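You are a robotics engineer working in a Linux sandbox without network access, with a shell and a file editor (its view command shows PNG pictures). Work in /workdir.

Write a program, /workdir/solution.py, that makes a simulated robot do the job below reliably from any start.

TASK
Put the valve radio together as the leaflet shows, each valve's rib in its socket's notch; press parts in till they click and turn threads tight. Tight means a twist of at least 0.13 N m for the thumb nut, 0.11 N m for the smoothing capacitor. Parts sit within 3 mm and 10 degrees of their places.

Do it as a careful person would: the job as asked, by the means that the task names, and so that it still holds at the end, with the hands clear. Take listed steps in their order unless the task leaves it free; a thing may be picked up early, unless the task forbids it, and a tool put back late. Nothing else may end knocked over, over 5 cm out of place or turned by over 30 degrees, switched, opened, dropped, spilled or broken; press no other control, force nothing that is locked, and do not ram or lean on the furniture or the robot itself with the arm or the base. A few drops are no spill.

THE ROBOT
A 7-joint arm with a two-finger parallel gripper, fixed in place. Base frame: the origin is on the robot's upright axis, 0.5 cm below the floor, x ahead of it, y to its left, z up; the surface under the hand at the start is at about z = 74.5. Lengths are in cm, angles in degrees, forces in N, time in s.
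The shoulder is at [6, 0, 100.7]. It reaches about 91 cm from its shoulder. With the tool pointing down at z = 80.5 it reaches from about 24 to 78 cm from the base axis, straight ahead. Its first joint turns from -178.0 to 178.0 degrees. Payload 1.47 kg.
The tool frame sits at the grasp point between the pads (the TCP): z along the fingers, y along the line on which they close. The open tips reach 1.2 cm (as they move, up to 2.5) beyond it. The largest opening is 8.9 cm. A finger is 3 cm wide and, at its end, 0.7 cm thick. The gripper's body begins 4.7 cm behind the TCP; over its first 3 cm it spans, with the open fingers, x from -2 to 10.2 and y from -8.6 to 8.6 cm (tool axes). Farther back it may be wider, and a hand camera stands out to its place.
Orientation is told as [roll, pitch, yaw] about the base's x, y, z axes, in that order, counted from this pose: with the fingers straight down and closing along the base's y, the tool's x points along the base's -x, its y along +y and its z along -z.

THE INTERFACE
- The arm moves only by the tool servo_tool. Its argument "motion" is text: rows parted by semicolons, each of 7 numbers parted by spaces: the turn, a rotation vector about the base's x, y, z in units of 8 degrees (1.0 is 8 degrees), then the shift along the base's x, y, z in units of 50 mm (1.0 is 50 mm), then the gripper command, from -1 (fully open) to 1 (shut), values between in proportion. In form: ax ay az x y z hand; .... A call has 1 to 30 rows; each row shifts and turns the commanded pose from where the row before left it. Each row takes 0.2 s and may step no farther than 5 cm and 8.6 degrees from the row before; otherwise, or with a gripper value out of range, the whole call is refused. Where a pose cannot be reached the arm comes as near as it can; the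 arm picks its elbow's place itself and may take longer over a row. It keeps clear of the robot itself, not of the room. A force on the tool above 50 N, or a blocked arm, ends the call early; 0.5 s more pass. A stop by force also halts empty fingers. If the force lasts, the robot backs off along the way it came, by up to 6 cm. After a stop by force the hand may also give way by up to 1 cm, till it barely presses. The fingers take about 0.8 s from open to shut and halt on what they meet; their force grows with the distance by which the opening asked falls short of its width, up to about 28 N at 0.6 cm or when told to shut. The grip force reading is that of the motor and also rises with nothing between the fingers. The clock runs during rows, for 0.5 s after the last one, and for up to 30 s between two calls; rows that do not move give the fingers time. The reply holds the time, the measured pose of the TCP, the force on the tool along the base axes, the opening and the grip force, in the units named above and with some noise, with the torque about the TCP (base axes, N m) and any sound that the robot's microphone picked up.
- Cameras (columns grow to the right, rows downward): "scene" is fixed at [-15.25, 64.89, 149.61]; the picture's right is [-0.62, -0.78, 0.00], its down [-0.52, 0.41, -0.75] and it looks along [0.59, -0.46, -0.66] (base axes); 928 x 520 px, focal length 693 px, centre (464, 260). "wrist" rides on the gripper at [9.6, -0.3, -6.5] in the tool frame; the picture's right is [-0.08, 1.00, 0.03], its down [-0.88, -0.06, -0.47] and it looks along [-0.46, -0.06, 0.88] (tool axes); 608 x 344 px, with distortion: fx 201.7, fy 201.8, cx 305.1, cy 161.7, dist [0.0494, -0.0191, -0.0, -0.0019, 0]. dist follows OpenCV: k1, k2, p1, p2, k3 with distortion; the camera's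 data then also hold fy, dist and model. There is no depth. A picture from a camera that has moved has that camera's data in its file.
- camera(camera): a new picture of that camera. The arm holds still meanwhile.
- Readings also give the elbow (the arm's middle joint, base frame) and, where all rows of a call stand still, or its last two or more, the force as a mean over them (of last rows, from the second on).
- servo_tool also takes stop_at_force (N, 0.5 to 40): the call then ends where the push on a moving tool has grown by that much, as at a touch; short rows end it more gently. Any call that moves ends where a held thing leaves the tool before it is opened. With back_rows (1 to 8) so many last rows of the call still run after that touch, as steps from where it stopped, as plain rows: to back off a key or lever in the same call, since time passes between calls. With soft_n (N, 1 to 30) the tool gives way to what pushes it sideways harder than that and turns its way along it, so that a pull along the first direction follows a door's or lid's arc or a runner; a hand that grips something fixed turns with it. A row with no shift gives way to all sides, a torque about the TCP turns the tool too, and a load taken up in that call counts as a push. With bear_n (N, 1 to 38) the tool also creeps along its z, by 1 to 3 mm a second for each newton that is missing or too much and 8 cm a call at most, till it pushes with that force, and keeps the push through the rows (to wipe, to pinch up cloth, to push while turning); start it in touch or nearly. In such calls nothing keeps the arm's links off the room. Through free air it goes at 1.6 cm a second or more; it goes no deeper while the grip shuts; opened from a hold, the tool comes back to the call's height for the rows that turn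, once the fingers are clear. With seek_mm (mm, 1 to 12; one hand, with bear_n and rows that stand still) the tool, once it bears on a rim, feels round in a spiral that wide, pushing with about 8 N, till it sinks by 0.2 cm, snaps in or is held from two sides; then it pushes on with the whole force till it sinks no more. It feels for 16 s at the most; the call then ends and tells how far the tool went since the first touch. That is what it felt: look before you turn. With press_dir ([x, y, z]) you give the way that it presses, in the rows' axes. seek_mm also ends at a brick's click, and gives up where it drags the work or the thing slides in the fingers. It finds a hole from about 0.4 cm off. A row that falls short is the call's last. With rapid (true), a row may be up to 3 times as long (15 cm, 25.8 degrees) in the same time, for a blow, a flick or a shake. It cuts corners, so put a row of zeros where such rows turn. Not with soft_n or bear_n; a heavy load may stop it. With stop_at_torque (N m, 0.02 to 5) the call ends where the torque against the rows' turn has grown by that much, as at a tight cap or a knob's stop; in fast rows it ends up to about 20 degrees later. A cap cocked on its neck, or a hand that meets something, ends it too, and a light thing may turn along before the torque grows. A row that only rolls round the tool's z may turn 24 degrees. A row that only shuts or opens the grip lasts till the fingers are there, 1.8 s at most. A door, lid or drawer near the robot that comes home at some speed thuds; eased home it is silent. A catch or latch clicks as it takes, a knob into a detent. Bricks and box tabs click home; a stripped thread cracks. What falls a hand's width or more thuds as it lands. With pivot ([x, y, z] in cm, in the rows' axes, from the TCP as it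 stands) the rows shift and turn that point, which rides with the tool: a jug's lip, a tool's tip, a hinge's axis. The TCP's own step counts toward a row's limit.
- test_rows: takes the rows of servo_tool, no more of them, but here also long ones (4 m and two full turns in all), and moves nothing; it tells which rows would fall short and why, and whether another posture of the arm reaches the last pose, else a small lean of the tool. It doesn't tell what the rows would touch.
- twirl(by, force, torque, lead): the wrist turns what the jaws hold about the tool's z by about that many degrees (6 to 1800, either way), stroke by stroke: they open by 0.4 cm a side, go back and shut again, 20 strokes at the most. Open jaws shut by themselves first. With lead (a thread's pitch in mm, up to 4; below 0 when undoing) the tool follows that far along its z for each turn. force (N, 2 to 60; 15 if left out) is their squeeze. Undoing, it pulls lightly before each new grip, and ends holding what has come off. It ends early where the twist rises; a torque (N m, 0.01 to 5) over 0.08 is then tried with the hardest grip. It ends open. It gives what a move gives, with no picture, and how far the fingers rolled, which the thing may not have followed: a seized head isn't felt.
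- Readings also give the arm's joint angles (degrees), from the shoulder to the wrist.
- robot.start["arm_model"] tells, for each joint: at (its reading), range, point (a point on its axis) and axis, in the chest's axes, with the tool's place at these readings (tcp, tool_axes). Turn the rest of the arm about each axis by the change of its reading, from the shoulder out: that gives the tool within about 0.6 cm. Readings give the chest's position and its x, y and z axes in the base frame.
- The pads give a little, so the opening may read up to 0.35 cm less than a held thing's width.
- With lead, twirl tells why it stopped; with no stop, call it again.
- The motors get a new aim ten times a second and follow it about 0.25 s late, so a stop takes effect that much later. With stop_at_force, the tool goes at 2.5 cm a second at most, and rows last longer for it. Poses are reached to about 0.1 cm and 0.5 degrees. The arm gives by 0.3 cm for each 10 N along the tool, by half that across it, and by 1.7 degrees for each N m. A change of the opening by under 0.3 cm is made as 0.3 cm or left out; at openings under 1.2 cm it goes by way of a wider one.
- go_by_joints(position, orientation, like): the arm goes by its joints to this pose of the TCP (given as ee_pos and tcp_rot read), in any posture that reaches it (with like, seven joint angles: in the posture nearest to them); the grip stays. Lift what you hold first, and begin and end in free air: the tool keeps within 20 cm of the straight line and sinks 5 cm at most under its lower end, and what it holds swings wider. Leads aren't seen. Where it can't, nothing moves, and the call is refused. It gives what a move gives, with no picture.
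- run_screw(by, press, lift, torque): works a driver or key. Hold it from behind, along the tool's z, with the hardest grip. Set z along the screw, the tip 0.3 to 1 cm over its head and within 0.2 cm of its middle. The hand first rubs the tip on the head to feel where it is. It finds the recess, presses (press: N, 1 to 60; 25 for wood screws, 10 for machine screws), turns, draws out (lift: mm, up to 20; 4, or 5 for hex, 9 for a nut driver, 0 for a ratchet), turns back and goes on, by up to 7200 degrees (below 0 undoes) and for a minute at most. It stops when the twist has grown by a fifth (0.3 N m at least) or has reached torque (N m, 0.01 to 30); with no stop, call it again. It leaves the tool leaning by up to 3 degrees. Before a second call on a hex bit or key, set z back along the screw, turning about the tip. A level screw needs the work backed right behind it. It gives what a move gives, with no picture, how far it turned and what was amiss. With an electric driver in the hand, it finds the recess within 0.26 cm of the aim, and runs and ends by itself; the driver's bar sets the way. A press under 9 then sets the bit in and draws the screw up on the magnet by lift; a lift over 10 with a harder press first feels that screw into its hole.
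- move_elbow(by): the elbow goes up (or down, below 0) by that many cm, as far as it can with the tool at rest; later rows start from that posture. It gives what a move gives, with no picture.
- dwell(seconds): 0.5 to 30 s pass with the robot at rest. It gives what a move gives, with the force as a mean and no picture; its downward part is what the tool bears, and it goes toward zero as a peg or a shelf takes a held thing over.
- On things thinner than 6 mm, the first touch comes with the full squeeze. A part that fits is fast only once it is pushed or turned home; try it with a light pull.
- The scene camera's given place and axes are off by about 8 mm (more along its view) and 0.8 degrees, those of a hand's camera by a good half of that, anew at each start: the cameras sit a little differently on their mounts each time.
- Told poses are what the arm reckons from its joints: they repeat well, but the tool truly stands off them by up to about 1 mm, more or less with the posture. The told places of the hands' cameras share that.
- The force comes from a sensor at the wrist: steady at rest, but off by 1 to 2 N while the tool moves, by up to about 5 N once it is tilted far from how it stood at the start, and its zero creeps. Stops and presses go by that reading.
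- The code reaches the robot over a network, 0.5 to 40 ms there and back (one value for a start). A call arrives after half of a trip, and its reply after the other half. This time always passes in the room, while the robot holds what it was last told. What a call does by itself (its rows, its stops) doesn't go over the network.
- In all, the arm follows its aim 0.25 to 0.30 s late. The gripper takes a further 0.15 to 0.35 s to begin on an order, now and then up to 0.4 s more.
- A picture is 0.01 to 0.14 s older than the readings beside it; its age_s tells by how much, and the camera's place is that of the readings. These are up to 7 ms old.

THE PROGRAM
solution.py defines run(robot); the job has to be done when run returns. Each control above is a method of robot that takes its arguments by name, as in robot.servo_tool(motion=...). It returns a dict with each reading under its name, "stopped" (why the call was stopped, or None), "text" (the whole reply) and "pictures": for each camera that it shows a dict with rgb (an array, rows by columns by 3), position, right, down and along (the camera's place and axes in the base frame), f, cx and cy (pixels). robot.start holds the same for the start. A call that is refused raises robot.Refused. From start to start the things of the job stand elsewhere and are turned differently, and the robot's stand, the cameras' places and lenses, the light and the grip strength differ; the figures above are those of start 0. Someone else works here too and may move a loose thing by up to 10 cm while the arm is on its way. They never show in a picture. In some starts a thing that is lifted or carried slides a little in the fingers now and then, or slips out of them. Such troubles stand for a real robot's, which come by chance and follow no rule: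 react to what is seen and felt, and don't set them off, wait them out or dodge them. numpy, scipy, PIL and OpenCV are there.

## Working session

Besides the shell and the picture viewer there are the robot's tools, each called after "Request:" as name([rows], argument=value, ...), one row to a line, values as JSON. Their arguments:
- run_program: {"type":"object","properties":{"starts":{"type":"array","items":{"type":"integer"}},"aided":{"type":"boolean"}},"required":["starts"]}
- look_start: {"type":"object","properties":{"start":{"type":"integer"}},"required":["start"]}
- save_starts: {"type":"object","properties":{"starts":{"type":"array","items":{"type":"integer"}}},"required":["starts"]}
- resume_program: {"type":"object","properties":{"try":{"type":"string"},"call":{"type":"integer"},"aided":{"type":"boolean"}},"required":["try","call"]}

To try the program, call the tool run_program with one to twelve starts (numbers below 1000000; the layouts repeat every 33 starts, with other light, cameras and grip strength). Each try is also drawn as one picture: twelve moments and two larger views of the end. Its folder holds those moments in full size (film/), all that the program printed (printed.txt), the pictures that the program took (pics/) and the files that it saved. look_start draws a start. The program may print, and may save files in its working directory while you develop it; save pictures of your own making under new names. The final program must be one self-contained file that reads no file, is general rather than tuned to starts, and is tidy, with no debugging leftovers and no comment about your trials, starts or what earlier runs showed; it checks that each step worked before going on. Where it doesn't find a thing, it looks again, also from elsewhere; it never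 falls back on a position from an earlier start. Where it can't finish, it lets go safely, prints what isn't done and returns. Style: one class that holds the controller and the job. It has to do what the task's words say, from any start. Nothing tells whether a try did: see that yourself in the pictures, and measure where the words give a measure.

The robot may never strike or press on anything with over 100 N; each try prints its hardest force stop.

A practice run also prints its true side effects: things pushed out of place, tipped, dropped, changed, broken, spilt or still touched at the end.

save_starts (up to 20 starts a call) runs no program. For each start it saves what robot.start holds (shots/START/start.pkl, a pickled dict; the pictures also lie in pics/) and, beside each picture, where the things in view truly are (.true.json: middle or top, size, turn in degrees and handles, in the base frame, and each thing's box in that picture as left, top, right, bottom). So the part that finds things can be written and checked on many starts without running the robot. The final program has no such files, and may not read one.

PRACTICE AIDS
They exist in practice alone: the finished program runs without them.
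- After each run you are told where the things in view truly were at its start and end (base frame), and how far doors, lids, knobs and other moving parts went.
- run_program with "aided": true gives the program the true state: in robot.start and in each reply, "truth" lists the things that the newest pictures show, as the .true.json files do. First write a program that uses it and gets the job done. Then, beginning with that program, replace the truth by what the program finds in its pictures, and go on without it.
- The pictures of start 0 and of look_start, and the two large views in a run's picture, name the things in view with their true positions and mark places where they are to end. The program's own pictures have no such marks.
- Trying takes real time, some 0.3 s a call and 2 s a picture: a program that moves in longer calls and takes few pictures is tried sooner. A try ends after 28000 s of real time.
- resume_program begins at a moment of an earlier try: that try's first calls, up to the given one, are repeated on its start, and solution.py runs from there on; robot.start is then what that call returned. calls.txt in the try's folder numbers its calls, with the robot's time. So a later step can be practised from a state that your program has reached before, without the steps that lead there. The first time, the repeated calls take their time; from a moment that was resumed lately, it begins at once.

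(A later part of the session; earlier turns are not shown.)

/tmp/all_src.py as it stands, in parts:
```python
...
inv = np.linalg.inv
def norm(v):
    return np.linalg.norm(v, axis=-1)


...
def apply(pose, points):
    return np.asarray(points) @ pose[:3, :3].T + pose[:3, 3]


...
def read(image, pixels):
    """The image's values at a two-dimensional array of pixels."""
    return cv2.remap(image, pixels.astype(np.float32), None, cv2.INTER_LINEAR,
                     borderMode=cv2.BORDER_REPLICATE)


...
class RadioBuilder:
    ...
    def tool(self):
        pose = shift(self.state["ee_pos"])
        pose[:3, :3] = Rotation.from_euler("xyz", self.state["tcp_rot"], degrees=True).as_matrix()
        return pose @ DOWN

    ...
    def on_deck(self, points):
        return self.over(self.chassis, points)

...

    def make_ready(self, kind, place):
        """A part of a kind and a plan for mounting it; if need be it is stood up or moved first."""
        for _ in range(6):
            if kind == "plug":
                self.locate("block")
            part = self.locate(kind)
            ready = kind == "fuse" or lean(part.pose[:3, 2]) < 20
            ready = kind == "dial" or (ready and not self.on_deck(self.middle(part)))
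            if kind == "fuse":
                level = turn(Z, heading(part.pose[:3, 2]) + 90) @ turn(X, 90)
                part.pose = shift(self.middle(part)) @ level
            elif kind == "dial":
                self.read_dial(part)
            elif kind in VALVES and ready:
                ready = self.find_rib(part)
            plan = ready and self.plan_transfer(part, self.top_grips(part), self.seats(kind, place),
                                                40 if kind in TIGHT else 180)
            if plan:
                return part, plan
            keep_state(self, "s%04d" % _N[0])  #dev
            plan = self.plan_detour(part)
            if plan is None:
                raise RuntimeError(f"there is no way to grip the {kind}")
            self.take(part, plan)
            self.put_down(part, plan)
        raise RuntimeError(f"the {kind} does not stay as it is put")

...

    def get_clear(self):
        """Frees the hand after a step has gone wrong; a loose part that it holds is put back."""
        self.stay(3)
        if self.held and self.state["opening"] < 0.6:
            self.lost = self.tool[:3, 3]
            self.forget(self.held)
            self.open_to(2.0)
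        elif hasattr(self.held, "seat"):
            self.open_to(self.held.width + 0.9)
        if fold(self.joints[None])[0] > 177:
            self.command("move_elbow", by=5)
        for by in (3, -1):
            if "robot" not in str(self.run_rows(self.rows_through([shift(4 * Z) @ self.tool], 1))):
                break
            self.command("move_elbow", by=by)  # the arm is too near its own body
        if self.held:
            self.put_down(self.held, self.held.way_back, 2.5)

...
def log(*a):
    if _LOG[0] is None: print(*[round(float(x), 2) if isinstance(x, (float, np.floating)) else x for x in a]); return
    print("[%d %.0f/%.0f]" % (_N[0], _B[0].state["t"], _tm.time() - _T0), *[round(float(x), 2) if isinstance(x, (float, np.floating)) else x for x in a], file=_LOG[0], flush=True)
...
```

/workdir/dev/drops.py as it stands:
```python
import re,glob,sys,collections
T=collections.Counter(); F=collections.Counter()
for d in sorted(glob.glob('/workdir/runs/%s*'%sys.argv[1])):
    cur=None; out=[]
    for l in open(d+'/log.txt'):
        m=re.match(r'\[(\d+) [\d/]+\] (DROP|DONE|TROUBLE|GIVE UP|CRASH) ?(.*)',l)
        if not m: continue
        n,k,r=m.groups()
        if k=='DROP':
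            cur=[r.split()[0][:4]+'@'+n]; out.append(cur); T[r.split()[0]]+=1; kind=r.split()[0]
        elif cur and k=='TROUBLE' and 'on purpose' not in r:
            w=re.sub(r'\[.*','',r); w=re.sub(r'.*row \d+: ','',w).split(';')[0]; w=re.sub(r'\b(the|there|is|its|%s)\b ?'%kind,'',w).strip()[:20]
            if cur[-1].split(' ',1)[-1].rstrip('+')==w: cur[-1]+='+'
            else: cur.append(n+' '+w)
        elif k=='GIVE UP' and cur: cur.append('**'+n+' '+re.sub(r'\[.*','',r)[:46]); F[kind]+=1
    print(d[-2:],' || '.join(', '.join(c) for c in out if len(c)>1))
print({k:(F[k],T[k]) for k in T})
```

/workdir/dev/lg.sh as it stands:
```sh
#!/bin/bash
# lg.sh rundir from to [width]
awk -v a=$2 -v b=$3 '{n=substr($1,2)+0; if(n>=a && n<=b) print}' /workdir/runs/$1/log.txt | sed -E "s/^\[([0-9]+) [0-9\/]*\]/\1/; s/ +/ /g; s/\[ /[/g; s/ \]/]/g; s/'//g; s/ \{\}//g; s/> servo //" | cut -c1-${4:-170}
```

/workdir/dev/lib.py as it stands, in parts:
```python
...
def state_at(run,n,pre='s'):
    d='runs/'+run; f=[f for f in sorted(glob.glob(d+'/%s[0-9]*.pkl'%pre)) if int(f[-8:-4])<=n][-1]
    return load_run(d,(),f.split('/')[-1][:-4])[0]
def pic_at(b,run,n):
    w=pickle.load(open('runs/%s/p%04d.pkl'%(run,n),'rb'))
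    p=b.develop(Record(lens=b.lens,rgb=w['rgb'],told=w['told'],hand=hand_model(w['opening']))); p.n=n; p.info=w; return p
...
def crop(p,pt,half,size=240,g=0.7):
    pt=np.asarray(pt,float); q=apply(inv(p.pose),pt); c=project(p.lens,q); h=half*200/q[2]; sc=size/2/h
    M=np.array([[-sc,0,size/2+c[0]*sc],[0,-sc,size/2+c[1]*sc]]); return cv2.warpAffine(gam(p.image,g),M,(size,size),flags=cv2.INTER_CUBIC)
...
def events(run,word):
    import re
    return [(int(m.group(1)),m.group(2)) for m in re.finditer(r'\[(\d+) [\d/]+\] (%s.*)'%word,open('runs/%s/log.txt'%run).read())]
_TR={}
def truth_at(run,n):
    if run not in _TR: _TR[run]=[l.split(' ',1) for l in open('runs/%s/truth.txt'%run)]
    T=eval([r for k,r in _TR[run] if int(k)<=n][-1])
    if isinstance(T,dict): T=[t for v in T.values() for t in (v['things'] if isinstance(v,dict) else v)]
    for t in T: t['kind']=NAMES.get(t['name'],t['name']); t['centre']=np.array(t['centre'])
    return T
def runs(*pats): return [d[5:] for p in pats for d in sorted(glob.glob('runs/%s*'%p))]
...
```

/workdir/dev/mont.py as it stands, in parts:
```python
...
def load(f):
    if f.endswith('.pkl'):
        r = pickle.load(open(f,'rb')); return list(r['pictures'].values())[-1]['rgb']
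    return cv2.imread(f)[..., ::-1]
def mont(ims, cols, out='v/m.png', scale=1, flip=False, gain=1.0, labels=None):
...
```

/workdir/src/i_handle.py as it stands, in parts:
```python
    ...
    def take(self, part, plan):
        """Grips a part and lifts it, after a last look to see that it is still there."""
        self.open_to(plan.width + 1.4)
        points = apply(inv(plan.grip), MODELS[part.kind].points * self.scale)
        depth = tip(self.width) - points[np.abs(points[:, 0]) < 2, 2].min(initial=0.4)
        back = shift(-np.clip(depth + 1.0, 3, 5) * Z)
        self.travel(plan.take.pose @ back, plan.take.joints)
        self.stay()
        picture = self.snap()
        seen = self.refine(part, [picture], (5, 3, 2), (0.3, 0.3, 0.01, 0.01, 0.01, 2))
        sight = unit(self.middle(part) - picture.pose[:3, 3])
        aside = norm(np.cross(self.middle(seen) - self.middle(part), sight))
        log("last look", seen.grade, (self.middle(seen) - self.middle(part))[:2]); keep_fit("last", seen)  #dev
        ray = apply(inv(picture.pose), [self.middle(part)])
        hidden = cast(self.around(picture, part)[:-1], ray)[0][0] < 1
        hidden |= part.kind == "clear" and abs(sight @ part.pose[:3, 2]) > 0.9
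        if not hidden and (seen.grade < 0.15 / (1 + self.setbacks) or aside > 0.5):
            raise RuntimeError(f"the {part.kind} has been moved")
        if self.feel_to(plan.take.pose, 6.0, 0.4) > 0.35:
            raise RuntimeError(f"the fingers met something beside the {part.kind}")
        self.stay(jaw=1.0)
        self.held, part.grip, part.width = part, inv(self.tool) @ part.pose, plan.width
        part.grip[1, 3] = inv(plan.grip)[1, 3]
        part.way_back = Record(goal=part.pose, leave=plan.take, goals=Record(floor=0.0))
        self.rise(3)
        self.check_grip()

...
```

```bash
cd /workdir && python3 dev/drops.py 019 | cut -c1-1500; cat dev/pv.py dev/fm.py dev/look1.py dev/rp.py
```

```text
57 grey@144, 172 no way to grip++, 211 fingers met somethin, 223 no way to grip+, **234 ('grey',) there is no way to grip the grey , 242 no way to grip++, 281 fingers met somethin || red@422, 450 no way to grip+++++, **505 ('red',) there is no way to grip the red  || shie@970, **1257 ('shield',) the shield was not found  || nut@2285, 2427 not in fingers as it, 2503 fingers met somethin, 2528 not in fingers as it, 2597 fingers met somethin+++, **2665 ('nut',) the fingers met something beside the  || knob@2684, 2732 no way to grip
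58 grey@153, 255 has been moved || shie@816, 959 fingers met somethin+, 1027 does not go into sea+++, **1199 ('shield',) the shield does not go into its se || can@1362, 1392 not in fingers as it+++++, **1407 ('can',) the can is not in the fingers as it s, 1421 capacitor has been m, 1438 fingers met somethin, 1454 capacitor has been m, 1470 fingers met somethin+++, **1550 ('capacitor',) the fingers met something besid, 1563 fuse has been moved, 1580 fingers met somethin+++++, **1666 ('fuse',) the fingers met something beside the, 1688 plug not in fingers ++++++, **1706 ('plug',) the plug is not in the fingers as it || nut@1796, 1845 no way to grip++, 2095 held thing left tool, 2143 not in fingers as it, 2188 fingers met somethin, 2205 no way to grip+, **2216 ('nut',) there is no way to grip the nut  || knob@2347, 2542 has been moved, 2703 no way to grip++, **2919 ('knob',) the knob was not found 
59 gold@544, 572 fingers met somethin+++++, **657 ('gold',) the fingers met something beside the || clea@714, 742 no way to grip+++++, **797 ('clear',) there is no way to grip the clear  || shie@813, 886 has been moved || can@1081, 1184 does not go into sea+++++, **1450 ('can',) the can does not go into its seat  || capa@1491, 1513 no way to grip+++++, **1569 ('capacitor',) there is no way to grip the cap || fuse@1585, 1707 held thing left tool || nut@1894, 1945 fingers met somethin++, 2100 held thing left tool, 2132 fingers met somethin+++, **2193 ('nut',) the fingers met something beside the  || knob@2209, 2265 no way to grip++++++, **2331 ('knob',) there is no way to grip the knob 
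60 shie@763, 853 does not go into sea, 856 a move fell short+, 863 something in way of++, **871 ('shield',) something is in the way of the shi, **1054 ('shield',) the shield was not found  || dial@1845, 1905 no way to grip+++++, **1962 ('dial',) there is no way to grip the dial  || knob@2288, 2419 does not go into sea+++++, **2680 ('knob',) the knob does not go into its seat  || knob@2701, 2844 does not go into sea+++++, **3106 ('knob',) the knob does not go into its seat 
61 shie@932, 1040 does not go into sea+++++, **1322 ('shield',) the shield does not go into its se || dial@2201, 2259 's pointer was not s++, 2297 fingers met somethin, 2314 's pointer was not s+, **2325 ('dial',) the dial's pointer was not seen  || nut@2503, 2543 no way to grip+++++, **2602 ('nut',) there is no way to grip the nut  || knob@2640, 2723 no way to grip++++++, **2797 ('knob',) there is no way to grip the knob 
62 clea@723, 727 not in fingers as it+++++, **742 ('clear',) the clear is not in the fingers as , 761 shield has been move || shie@813, **1098 ('shield',) the shield was not found  || capa@1466, 1559 held thing left tool || dial@2062, 2133 fingers met somethin, 2144 's pointer was not s++++, **2188 ('dial',) the dial's pointer was not seen  || nut@2204, 2322 no way to grip++++++, **2393 ('nut',) there is no way to grip the nut  || knob@2409, 2551 does not go into sea+++++, **2816 ('knob',) the knob does not go into its seat  || knob@2837, 3027 not in fingers as it+++++, **3042 ('knob',) the knob is not in the fingers as it
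63 gold@521, 669 no way to grip || shie@891, **1119 ('shield',) the shield was not found , 1134 fingers met somethin || dial@1777, 1834 no way to grip nut || nut@1941, 1995 fingers met somethin+++, 2097 not in fingers as it, 2131 fingers met somethin, **2131 ('nut',) the fingers met something beside the , 2140 no way to grip knob
64 clea@607, 635 no way to grip+++++, **693 ('clear',) there is no way to grip the clear  || shie@710, 810 does not go into sea+, 871 a move fell short+++, **880 ('shield',) a move fell short , 884 a move fell short, 888 something in way of+++++, **908 ('shield',) something is in the way of the shi, 913 force on tool passed, 948 can has been moved || capa@1214, **1375 ('capacitor',) the capacitor was not found  || fuse@1391, 1489 not in fingers as it, 1520 has been moved+, 1553 not in fingers as it+, 1631 no way to grip, **1631 ('fuse',) there is no way to grip the fuse , 1780 plug does not stay a++++++, **2695 ('plug',) the plug does not stay as it is put  || dial@2711, 2733 's pointer was not s, 2749 fingers met somethin+, 2776 's pointer was not s, 2792 fingers met somethin+, **2810 ('dial',) the fingers met something beside the || nut@2829, 3243 fingers met somethin, 3265 has been moved, 3291 not in fingers as it, 3324 fingers met somethin+, 3375 not in fingers as it, 3407 fingers met somethin, **3407 ('nut',) the fingers met something beside the  || knob@3425, 3489 does not go into sea+++++, **3752 ('knob',) the knob does not go into its seat  || knob@3773, 3849 no way to grip+++++, **3904 ('knob',) there is no way to grip the knob 
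{'grey': (1, 14), 'red': (1, 8), 'gold': (1, 8), 'clear': (3, 8), 'shield': (9, 11), 'can': (5, 14), 'capacitor': (2, 7), 'fuse': (2, 7), 'plug': (0, 5), 'dial': (4, 8), 'nut': (7, 10), 'knob': (9, 13)}
exec(open('/workdir/dev/lib.py').read())
ims=[];L=[]
for a in sys.argv[3:]:
    run,n=a.split(':'); r,s=run.split('_'); c=sorted(glob.glob('runs/%s_start%s/p[0-9]*.pkl'%(r,s)))
    if '-' in n: lo,hi=map(int,n.split('-')); f=[x for x in c if lo<=int(x[-8:-4])<=hi]
    else: f=[x for x in c if int(x[-8:-4])<=int(n)][-1:]
    for x in f: ims.append(gam(pickle.load(open(x,'rb'))['rgb'])); L.append(s+':'+x[-8:-4])
mont(ims,int(sys.argv[1]),scale=float(sys.argv[2]),labels=L)
import sys; sys.path.insert(0,'/workdir/dev')
from mont import *; import glob
f=[]
for a in sys.argv[3:]:
    run,n,name=a.split(':'); r,s=run.split('_')
    c=sorted(glob.glob('/workdir/runs/%s_start%s/f*%s*.jpg'%(r,s,name)))
    if '-' in n: lo,hi=map(int,n.split('-')); f+=[x for x in c if lo<=int(x.split('/')[-1][1:5])<=hi]
    else: f+=[x for x in c if int(x.split('/')[-1][1:5])<=int(n)][-1:]
mont([load(x) for x in f],int(sys.argv[1]),'/workdir/v/m.png',scale=float(sys.argv[2]),labels=[x.split('start')[1][:-4] for x in f])
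__name__='x'; exec(open('/workdir/dev/looks.py').read()); ims=[];L=[]
for a in sys.argv[1:]:
    run,n0,kind=a.split(':'); run=run.replace('_','_start')
    for b,n,kind,P,T in cases(run,[kind]):
        if n!=int(n0): continue
        C=b.candidates([kind],P,T['centre']+(1,1,0),7,1,True)
        print(a,T['tilt'],'edge %.1f'%b.from_edge(T['centre'][None])[0],' '.join('s%.2f g%.2f t%d d%.1f,'%(c.score,c.grade,lean(c.pose[:3,2]),norm(b.middle(c)-T['centre'])) for c in C[:6]))
        ims+=[crop(p,T['centre'],2.2 if kind in('nut','knob','plug') else 6,170) for p in P]+[draw_fit(*C[0].fit.views[0],1.7) if C and C[0].fit.views else ims[-1]*0]; L+=[a,'','']
        break
mont(ims,9,labels=L)
import re,sys
def show(run,ns,w=900):
    s='\n'+open('/workdir/runs/%s/replies.txt'%run).read()
    for n in ns:
        i=s.find('\n%d '%n)
        if i<0: continue
        m=re.search(r'\n\d+ \w+ \{',s[i+3:]); blk=s[i:i+3+m.start()] if m else s[i:]
        blk=re.sub(r'\n ?(chest|elbow|truth|t:|grasp|joints allow|torque|mean force).*','',blk)
        head,rest=blk[1:].split('\n',1)
        rows=re.search(r"'motion': '(.*?)'",head)
        if rows:
            import numpy as np
            R=np.array([[float(x) for x in r.split()] for r in rows.group(1).split(';')]); head='%d %d rows turn %s shift %s jaw %.2f %s'%(n,len(R),np.round(R[:,:3].sum(0)*8,0),np.round(R[:,3:6].sum(0)*5,1),R[-1,6],head[rows.end():])
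        else: head=re.sub(r'(\.\d)\d+',r'\1',head)
        print(head[:220]); print('   ',re.sub(r' +',' ',rest.replace('\n',' | ').replace(',',''))[:w])
if __name__=='__main__':
    run=sys.argv[1].replace('_','_start'); w=int(sys.argv[3]) if len(sys.argv)>3 else 400
    for part in sys.argv[2].split(','):
        a=list(map(int,part.split('-'))); show(run,range(a[0],a[-1]+1),w)
```

```bash
cd /workdir && cat dev/replies.py; cat > /tmp/slips.py <<'E'
exec(open('/workdir/dev/lib.py').read())
import re
for d in sorted(glob.glob('runs/01[2-9]_start*')):
    if not os.path.exists(d+'/log.txt'): continue
    run=d[5:]
    for n,t in events(run,'TROUBLE'):
        if 'left the tool' in t or 'not in the fingers' in t:
            fs=re.findall(r"'(\w+)'",t)
            if 'get_clear' in fs: continue
            try:
                b=state_at(run,n,'t'); h=b.held
                loc=apply(inv(b.chassis.pose),b.tool[:3,3])
                print(run,n,h and h.kind,'open %.1f'%b.state['opening'],'deck' if b.on_deck(b.tool[:3,3]) else '    ',loc.round(0),'from %.0f'%norm((h.way_back.goal-b.tool)[:2,3]) if h and hasattr(h,'way_back') else '','/'.join(f for f in fs if f not in('mount','attempt','insert','make_ready','glide')), 'left' if 'left the' in t else '')
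            except Exception as e: print(run,n,'?',repr(e)[:40],t[:60])
E
python3 /tmp/slips.py
```

```text
import re
def parse(run):
    s='\n'+open('/workdir/runs/%s/replies.txt'%run).read(); out=[]
    ms=list(re.finditer(r'\n(\d+) (\w+) (\{.*\}) \n',s))
    for m,nx in zip(ms,ms[1:]+[None]):
        blk=s[m.end():nx.start() if nx else None]; j=re.search(r'joint angles: (\[.*?\])',blk)
        if not j: continue
        k=eval(m.group(3),{'np':np}); r=Record(run=run,n=int(m.group(1)),name=m.group(2),args=k,q=np.array(eval(j.group(1))),text=blk)
        r.pos=np.array(eval(re.search(r'ee_pos: (\[.*?\])',blk).group(1))); r.rot=np.array(eval(re.search(r'tcp_rot: (\[.*?\])',blk).group(1)))
        if 'motion' in k: r.rows=np.array([[float(x) for x in w.split()] for w in k['motion'].split(';')])*[8,8,8,5,5,5,1]
        out.append(r)
    return out
012_start13 228 can open 0.0      [-24. -11.   6.]  take/rise left
012_start16 163 grey open 0.0      [-15.  14.   7.]  take/rise left
015_start22 545 can open 0.0      [-42.  -1.   8.]  put_down/travel/swing left
015_start22 651 capacitor open 0.0      [-20.  19.   7.]  put_down/travel/swing left
015_start22 850 dial open 3.7 deck [-4. -6. 14.]  travel/swing left
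015_start22 853 dial open 0.0      [41. 10.  4.]  recover/put_down/check_grip 
015_start24 207 grey open 0.0      [-35.   1.   7.]  put_down/travel/swing left
015_start24 1198 nut open 0.0      [37. -6.  5.]  take/rise left
015_start24 1242 nut open 0.0      [44.  2.  6.]  put_down/travel/swing left
015_start28 837 capacitor open 0.0      [49.  8. 10.]  take/rise left
015_start28 1049 nut open 0.0      [ 22. -12.   6.]  put_down/travel/swing left
015_start28 1077 nut open 1.1      [ 23. -12.   6.]  take/check_grip 
016_start33 325 gold open 0.0      [-24.  -2.  21.] from 1 travel left
016_start33 479 shield open 0.0      [-19.   0.  21.] from 17 travel left
016_start33 828 plug open 0.0      [-25.   2.  14.] from 15 put_down/travel left
016_start33 1045 nut open 0.0      [ 7. 15. 18.] from 4 travel left
016_start44 314 gold open 0.0      [-37.  19.  12.] from 5 put_down/travel left
017_start46 736 fuse open 0.4 deck [13. -7. 10.] from 0 take/rise left
017_start46 843 fuse open 2.6 deck [13. -7. 10.] from 0 take/rise left
017_start46 878 fuse open 0.0 deck [13. -7. 10.] from 0 take/rise left
017_start52 769 fuse open 2.0 deck [14. -7. 11.] from 0 take/rise left
017_start53 185 grey open 0.0      [-50.  -3.   6.] from 4 take/rise left
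017_start53 278 red open 0.0      [-34.  12.  12.] from 3 put_down/travel left
017_start53 608 can open 0.0      [-47.   8.  17.] from 3 travel left
017_start53 697 can open 0.0 deck [-5.  0. 13.] from 35 lead_in left
017_start55 188 grey open 0.0      [-50.   1.   9.] from 0 take/rise left
017_start55 598 can open 0.0      [-38.   1.  21.] from 2 travel left
019_start57 2427 nut open 0.0      [ 26. -13.   8.] from 0 take/check_grip 
019_start57 2528 nut open 0.0      [ 35. -11.   6.] from 2 take/check_grip 
019_start58 1392 can open 6.6 deck [-15.  -5.  10.] from 3 take/check_grip 
019_start58 1688 plug open 6.2      [  2. -16.   6.] from 5 take/check_grip 
019_start58 2095 nut open 0.0      [38. -3.  5.] from 2 take/rise left
019_start58 2143 nut open 0.0      [40. -4.  6.] from 2 take/check_grip 
019_start59 1707 plug open 0.0      [-24.  -2.  18.] from 17 put_down/travel/travel left
019_start59 2100 nut open 0.0      [36.  3.  5.] from 2 take/rise left
019_start62 1559 capacitor open 0.0 deck [-0. -2. 18.] from 7 put_down/travel/travel left
019_start62 3027 knob open 1.1      [41. 13.  6.] from 0 take/check_grip 
019_start63 2097 nut open 0.0      [35. -3.  6.] from 2 take/check_grip 
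019_start64 1489 fuse open 0.0      [ 34. -17.   6.] from 1 take/check_grip 
019_start64 1553 fuse open 0.0      [ 43. -16.   6.] from 0 take/check_grip 
019_start64 1595 fuse open 0.0      [ 33. -17.   6.] from 1 take/check_grip 
019_start64 3291 nut open 0.0      [38. -0.  6.] from 2 take/check_grip 
019_start64 3375 nut open 0.0      [35. -2.  6.] from 2 take/check_grip 
```

```bash
cd /workdir && cat dev/looks.py; cat > dev/fell.py <<'E'
exec(open('/workdir/dev/lib.py').read())
import re
for run in runs(sys.argv[1]):
    ev=events(run,'(?:DROP|DONE|GIVE UP|look |stock )'); out=[]
    for i,(n,t) in enumerate(ev):
        if not t.startswith('DROP'): continue
        kind=t.split()[1]
        if len(sys.argv)>2 and kind not in sys.argv[2:]: continue
        end=next(((m,u) for m,u in ev[i+1:] if u.startswith(('DONE','GIVE'))),(0,'?'))
        b=state_at(run,n+2,'t'); at=b.tool[:3,3]
        look=next(((m,u) for m,u in ev[i+1:] if u.startswith('look '+kind) and m<=end[0]),None)
        known=[t.pose[:3,3] for t in b.things if t.kind==kind and t is not b.held]
        T=[]
        for m in range(n+8,min(n+60,end[0])):
            T=[t for t in truth_at(run,m) if t['kind']==kind and all(norm((t['centre']-k)[:2])>3.2 for k in known)] or T
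        s='%s:%d %s %s'%(run[-2:],n,kind,'ok' if end[1][0]=='D' else 'FAIL')
        if T: s+=' true %s t%d'%(apply(inv(b.chassis.pose),T[0]['centre']).round(1),T[0]['tilt'])
        if look: s+=' seen@%d %s'%(look[0],re.search(r'\((.*?)\)',look[1]).group(1))
        print(re.sub(' +',' ',s))
E
python3 dev/fell.py 019 shield knob nut can capacitor fuse dial | sort -k2,2 -s
```

```text
import os; os.environ['OMP_NUM_THREADS']=os.environ['OPENBLAS_NUM_THREADS']='1'
exec(open('/workdir/dev/lib.py').read()); cv2.setNumThreads(1); log=lambda *a:None
def cases(run,kinds):
    b=state_at(run,200)
    for n,lk in events(run,'look '):
        kind=lk.split()[1]
        if kind not in kinds: continue
        P=pics_in(b,run,n-14,n)[-2:]
        if len(P)<2: continue
        A=sum(np.eye(3)-np.outer(p.pose[:3,2],p.pose[:3,2]) for p in P); aim=np.linalg.solve(A,sum((np.eye(3)-np.outer(p.pose[:3,2],p.pose[:3,2]))@p.pose[:3,3] for p in P))
        T=[x for x in truth_at(run,n) if x['kind']==kind and norm((x['centre']-aim)[:2])<4]
        if not T: continue
        T=T[0]; set_things(b,P[0]); b.things=[t for t in b.things if not(t.kind==kind and norm((b.middle(t)-T['centre'])[:2])<3)]
        yield b,n,kind,P,T
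def one(run):
    R=[]
    for b,n,kind,P,T in cases(run,sys.argv[2].split(',')):
        C=b.candidates([kind],P,T['centre']+(1,1,0),7,1,True)
        if not C: R.append((kind,T['tilt']>45,run[-2:],n,0,np.ones(3)*9,0)); continue
        c=C[0]; e=b.middle(c)-T['centre']; ax=unit(c.pose[:3,2]*(1,1,0)) if T['tilt']>45 else X
        R.append((kind,T['tilt']>45,run[-2:],n,c.grade,np.array([e@ax,e@np.cross(Z,ax),e[2]]),lean(c.pose[:3,2])-T['tilt']))
    return R
if __name__=='__main__':
    from multiprocessing import Pool
    with Pool(2) as p: R=sum(p.map(one,runs(*sys.argv[1].split(',')),1),[])
    for key in sorted({r[:2] for r in R}):
        Q=[r for r in R if r[:2]==key]; G=[r for r in Q if norm(r[5])<0.6 and abs(r[6])<15]
        print(key,len(Q),'grade',np.percentile([r[4] for r in G],[0,50]),'err',np.mean([r[5] for r in G],0),np.std([r[5] for r in G],0),'tilt %.1f'%np.mean([r[6] for r in G]),[(r[2],r[3],round(float(r[4]),2)) for r in Q if not any(r is g for g in G) or r[4]<0.4])
57:1312 can ok true [-24.3 4. 1.5] t90 seen@1376 0.7, 0.69, 76
57:1477 can ok true [-26.6 1.8 3. ] t0 seen@1525 0.53, 0.58, 0
58:1241 can ok true [-11.7 0.4 7.2] t0 seen@1263 0.53, 0.69, 0
58:1362 can FAIL true [-13.4 -5.1 13. ] t78 seen@1384 0.71, 0.64, 77
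59:958 can ok true [-24.9 7.7 2.8] t0 seen@980 0.11, 0.02, 176
59:1081 can FAIL true [-26.2 5.7 2.8] t0 seen@1103 0.48, 0.55, 94
60:1097 can ok true [-10.7 0.5 6.7] t0 seen@1126 0.49, 0.74, 1
60:1240 can ok true [-16.4 1.2 6.5] t0 seen@1262 0.4, 0.55, 0
61:1487 can ok true [-25.2 0.1 2.8] t0 seen@1527 0.39, 0.69, 1
61:1605 can ok true [-4.6 0.4 6.7] t0 seen@1663 0.52, 0.51, 0
62:1160 can ok true [-27.3 -3.8 1.5] t90 seen@1183 0.69, 0.71, 94
62:1334 can ok true [-4.9 0.5 10.2] t0 seen@1356 0.54, 0.49, 0
63:1228 can ok true [-32.8 0.3 3. ] t0 seen@1256 0.66, 0.6, 93
64:1099 can ok true [-4.8 0.4 9.2] t0 seen@1121 0.6, 0.75, 72
57:1648 capacitor ok true [1.3 0.4 7.7] t0 seen@1716 0.37, 0.75, 0
59:1491 capacitor FAIL true [-3.8 0.8 5.9] t90 seen@1513 0.8, 0.83, 89
60:1414 capacitor ok true [1.4 0.4 7.4] t0 seen@1474 0.42, 0.71, 0
61:1762 capacitor ok true [-25.1 0.5 2.7] t90 seen@1812 0.8, 0.86, 90
62:1466 capacitor ok true [ 3.5 -1.6 5.6] t94 seen@1550 0.8, 0.81, 93
63:1379 capacitor ok true [1.4 0.5 7.8] t0 seen@1401 0.3, 0.58, 0
64:1214 capacitor FAIL true [8.5 5.3 5.8] t102 seen@1237 -1.0, 0.04, 0
57:2189 dial ok true [-4. -6.1 7.5] t0 seen@2211 0.45, 0.67, 0
58:1723 dial ok true [-4.1 -6.3 7.7] t0 seen@1745 0.56, 0.51, 1
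59:1824 dial ok true [-3.8 -5.9 7.2] t0 seen@1846 -1.0, 0.36, 15
60:1845 dial FAIL true [ 1.5 -13.5 0.2] t0 seen@1905 0.56, 0.67, 0
61:2201 dial FAIL true [ 3. -3.8 5.4] t46 seen@2253 0.51, 0.51, 3
62:2062 dial FAIL true [-0.7 -3.1 5.7] t142 seen@2084 0.51, 0.72, 24
63:1777 dial ok true [-4. -6.2 7.6] t0 seen@1799 0.54, 0.69, 1
64:2711 dial FAIL true [ 1.1 -3.3 6.4] t21 seen@2733 0.44, 0.76, 42
57:1791 fuse ok seen@1813 0.35, 0.35, 77
59:1585 fuse ok seen@1607 0.49, 0.31, 81
60:1543 fuse ok seen@1565 0.58, 0.36, 81
61:1901 fuse ok seen@1923 0.53, 0.33, 79
62:1722 fuse ok seen@1744 0.47, 0.34, 99
63:1474 fuse ok seen@1498 0.52, 0.33, 104
64:1391 fuse FAIL seen@1427 0.12, 0.13, 89
57:2684 knob ok true [-18.9 -7.3 0.9] t0 seen@2732 0.23, 0.68, 170
57:2802 knob ok true [ 0. -5.9 8.6] t0 seen@2857 0.13, 0.93, 1
58:2235 knob ok true [-11.1 -6.3 11.9] t7 seen@2265 0.13, 0.95, 0
58:2347 knob FAIL true [ -1.1 -50.8 -68.9] t90 seen@2371 0.12, 0.19, 179
59:2209 knob ok true [ 9. -1.2 4.7] t180 seen@2232 0.45, 0.85, 0
60:2288 knob FAIL true [-10.1 -5.9 8.6] t0 seen@2318 -1.0, 0.07, 9
60:2701 knob FAIL true [ 2.6 -5.8 8.6] t0 seen@2723 -1.0, 0.73, 0
61:2640 knob ok true [ 9.6 -0.3 5. ] t140 seen@2690 0.67, 0.89, 0
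62:2409 knob FAIL true [-10.8 -6.2 9. ] t0 seen@2431 -1.0, 0.22, 0
62:2837 knob FAIL true [ 13. -12.8 1.3] t85 seen@2860 0.36, 0.17, 0
63:2238 knob ok true [ 2.7 -6.2 9.1] t0 seen@2260 0.21, 0.93, 0
64:3425 knob FAIL true [-10.4 -5.9 8.8] t0 seen@3447 -1.0, 0.4, 90
64:3773 knob FAIL true [-7.8 -1.6 5.9] t159 seen@3795 0.45, 0.57, 161
57:2285 nut ok true [-26.1 -80.2 -73.1] t90 seen@2307 0.12, 0.07, 95
58:1796 nut ok true [-12.9 -6.7 8.6] t0 seen@1818 0.13, 0.23, 3
59:1894 nut ok true [39.6 -4.9 0.9] t90 seen@1916 -1.0, 0.63, 0
60:1979 nut ok true [-26.1 -3.3 0.5] t0 seen@2019 0.75, 0.75, 2
60:2118 nut ok true [ 7.7 -4.5 4.3] t180 seen@2140 0.65, 0.78, 3
61:2343 nut ok true [-9.9 -8.9 4.5] t90 seen@2403 0.72, 0.88, 0
61:2503 nut FAIL true [ 8.6 -6. 4.2] t180 seen@2543 0.54, 0.82, 2
62:2204 nut ok true [-15.6 -4.1 4.9] t90 seen@2256 0.68, 0.84, 0
63:1941 nut FAIL true [-33.6 -20. -73.1] t90 seen@1964 0.23, 0.32, 90
64:2829 nut ok true [-7.5 0.4 4.4] t180 seen@2851 0.24, 0.17, 85
57:820 shield ok true [-46.6 -1.1 3.2] t0 seen@842 0.25, 0.31, 88
57:970 shield FAIL true [-8.1 6.6 7.1] t0 seen@993 0.12, 0.07, 8
58:732 shield ok true [-14.9 6.9 7.4] t0 seen@754 0.75, 0.86, 0
58:816 shield FAIL true [-33. 30.3 1.9] t90 seen@838 0.16, 0.45, 72
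59:813 shield ok true [-13.8 6.4 6.9] t0 seen@835 -1.0, 0.65, 91
60:763 shield FAIL true [-13.7 6.4 6.8] t0 seen@786 0.19, 0.17, 20
61:932 shield FAIL true [-13.4 6.3 6.8] t0 seen@956 -1.0, 0.3, 84
61:1343 shield ok true [-13.1 2.7 5.7] t95 seen@1365 0.12, 0.22, 8
62:813 shield FAIL true [-32.8 -50.4 -70.7] t0 seen@863 0.28, 0.14, 98
63:891 shield ok true [-24.3 -6.7 1.9] t90 seen@913 0.44, 0.31, 0
64:710 shield FAIL true [-14. 6.6 7. ] t0 seen@732 0.35, 0.12, 7
```

```bash
cd /workdir && dev/lg.sh 019_start59 1081 1190 120 | grep -v "bear\|chassis"; echo; dev/lg.sh 019_start58 816 1030 120 | grep -v "bear\|chassis"; rm -f v/m.png; python3 dev/fm.py 6 0.7 019_59:1081-1190: 019_58:816-1030:shield
```

```text
1081 DROP can [39.7 27.01 17.19]
1082 TROUBLE dropped on purpose [(mount, 1881), (insert, 1865), (travel, 2049), (travel, 1059), (glide, 961), (run_rows,
1103 look can [(0.48, 0.55, 94)] [40.45 21.23 79.85] 
1103 stock can 0.55 [40.45 21.23 79.85] 94.22
1109 look can [(0.49, 0.58, 93)] [40.46 21.2 79.8] 
1109 plan can 6.18 lean 13.56 13.56 to [26.08 40.25 76.38] 93.56
1114 last look 0.69 [-0.05 0.14]
1120 put down 0.11
1128 look can [(0.74, 0.64, 93)] [27.02 42.91 76.12] 
1128 plan can 4.77 lean 28.86 65.0 to [31.89 47.91 74.61] 0.0
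1132 last look 0.57 [-0.01 -0.14]
1138 put down -0.0
1148 look can [(0.36, 0.6, 0)] [31.98 47.75 77.39] 
1148 plan can 2.37 lean 0.0 0.0 to [39.65 27.06 78.45] 0.0
1152 last look 0.8 [-0. -0.02]
1159 in hand can 0.58 0.82 [-0.24 0. 0.08] [-0.01 -4.29 0.01]
1160 z 87.08 F [2.8 -10.2 19.9] T [-0.27 -0.11 -0.05] open 2.84 {heard: pop}
1161 LEFT can 2.38 of 0.76
1166 in hand can 0.66 0.67 [-0.2 0. 0.1] [-0.02 -1. 0.01]
1168 LEFT can 2.42 of 0.76
1173 in hand can 0.69 0.77 [-0.2 0. 0.03] [-0.01 -3.33 0.]
1175 LEFT can 2.41 of 0.76
1180 in hand can 0.72 0.81 [-0.25 -0. 0.01] [0. -3.63 0.]
1182 LEFT can 2.42 of 0.76
1184 TROUBLE the can does not go into its seat [(mount, 1881), (insert, 1867), (lead_in, 1786)]
1189 put down -0.05

816 DROP shield [55. -19.51 20.94]
817 TROUBLE dropped on purpose [(mount, 1881), (insert, 1865), (travel, 2049), (travel, 1059), (glide, 961), (run_rows, 
838 look shield [(0.16, 0.45, 72)] [39.76 -30.12 80.07] 
845 look shield [(0.23, 0.19, 27)] [34.32 -24.52 82.71] 
852 look shield [(0.31, 0.24, 0)] [40.2 -38.61 78.25] 
858 look shield [(0.16, 0.47, 70)] [39.73 -30.08 79.95] 
865 look shield [(0.21, 0.15, 19)] [33.73 -23.62 82.33] 
872 look shield [(0.14, 0.29, 88)] [32.56 -27.55 80.93] 
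926 look shield [(0.49, 0.4, 83)] [88.93 -19.29 77.08] 
926 stock shield 0.4 [88.93 -19.29 77.08] 83.49
932 look shield [(0.5, 0.34, 84)] [88.75 -19.48 76.99] 
932 plan shield 7.34 lean 47.59 37.0 to [61.71 2.18 74.87] 0.0
937 last look 0.29 [0.24 0.12]
943 put down -0.02
954 look shield [(0.36, 0.28, 0)] [62.04 0.91 78.14] 
954 plan shield 0.44 lean 0.0 0.0 to [55.07 -19.53 78.96] 0.0
958 last look 0.24 [-0.14 -0.06]
959 TROUBLE the fingers met something beside the shield [(mount, 1881), (insert, 1864), (take, 1678)]
971 look shield [(0.39, 0.25, 0)] [62.81 1.73 78.27] 
971 plan shield 0.61 lean 0.0 0.0 to [55.05 -19.49 78.96] 0.0
975 last look 0.21 [0.04 -0.2]
976 TROUBLE the fingers met something beside the shield [(mount, 1881), (insert, 1864), (take, 1678)]
987 look shield [(0.37, 0.25, 0)] [61.99 0.82 78.15] 
987 plan shield 0.47 lean 0.0 0.0 to [55.06 -19.49 78.96] 0.0
991 last look 0.21 [0.01 -0.01]
998 in hand shield 0.1 0.21 [-0.43 -0. -0.74] [0. -0.95 0.]
1000 LEFT shield 5.84 of 5.8
1002 after seek [-0.11 -0.58 5.46]
1006 in hand shield 0.17 0.41 [-0.72 0. -0.31] [-0. -7.18 -0.]
1008 LEFT shield 5.74 of 5.8
1010 after seek [-0.3 -0.17 5.39]
1014 in hand shield 0.1 0.38 [-0.47 -0. -0.31] [0. -2.83 0.]
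1016 LEFT shield 5.61 of 5.8
1018 after seek [-0.19 -0.32 5.28]
1022 in hand shield 0.08 0.48 [-0.32 0. -0.32] [-0. -1.07 -0.]
1022 SLID
1024 LEFT shield 5.64 of 5.8
1026 after seek [0.01 -0.18 5.51]
1027 TROUBLE the shield does not go into its seat [(mount, 1881), (insert, 1867), (lead_in, 1786)]
```

View /workdir/v/m.png

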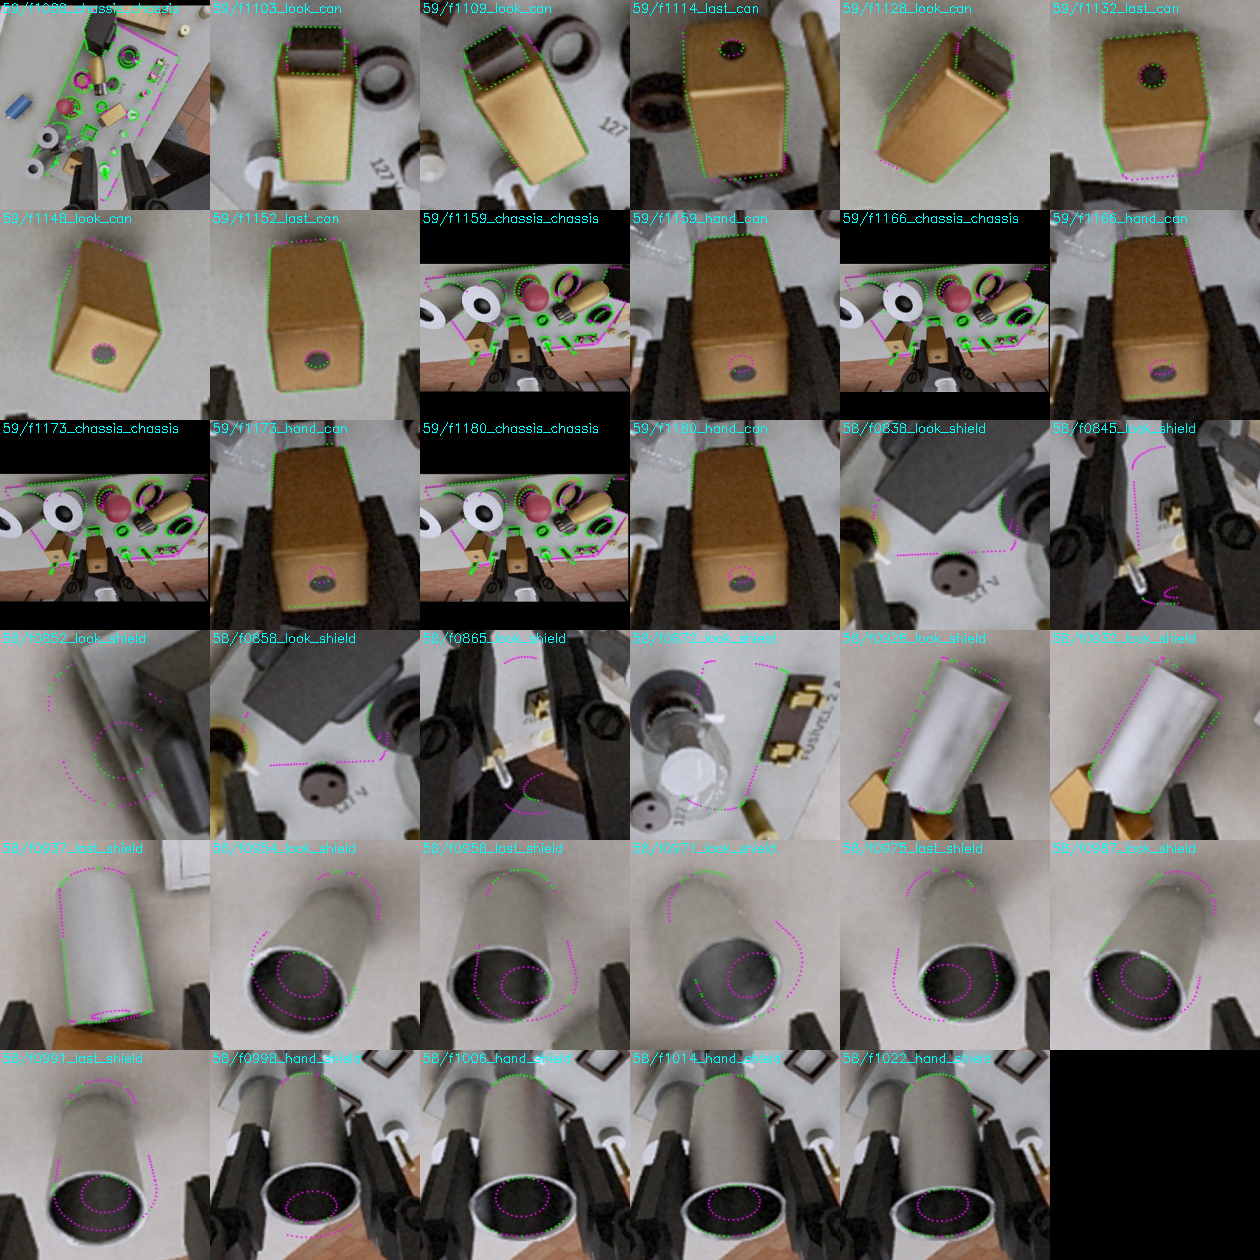

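```bash
cd /workdir && cat > /tmp/sh.py <<'E'
exec(open('/workdir/dev/lib.py').read())
kind=sys.argv[1]; half=float(sys.argv[2])
ims=[];L=[]
for run in runs('019'):
    b=state_at(run,200); seen=[]
    for f in sorted(glob.glob('runs/%s/p[0-9]*.pkl'%run)):
        n=int(f[-8:-4])
        for t in truth_at(run,n+1):
            if t['kind']==kind and t['tilt']>30 and t['centre'][2]>70:
                w=pickle.load(open(f,'rb')); q=apply(inv(w['told']),t['centre'])
                k=sum(norm(s-t['centre'])<1 for s in seen)
                if norm(q)<30 and q[2]>0.9*norm(q) and k<2:
                    seen.append(t['centre']); ims.append(crop(pic_at(b,run,n),t['centre'],half,150)); L.append('%s:%d t%d'%(run[-2:],n,t['tilt']))
print(len(ims)); mont(ims[:48],8,labels=L)
E
rm -f v/m.png; python3 /tmp/sh.py shield 6
```

```text
34
```

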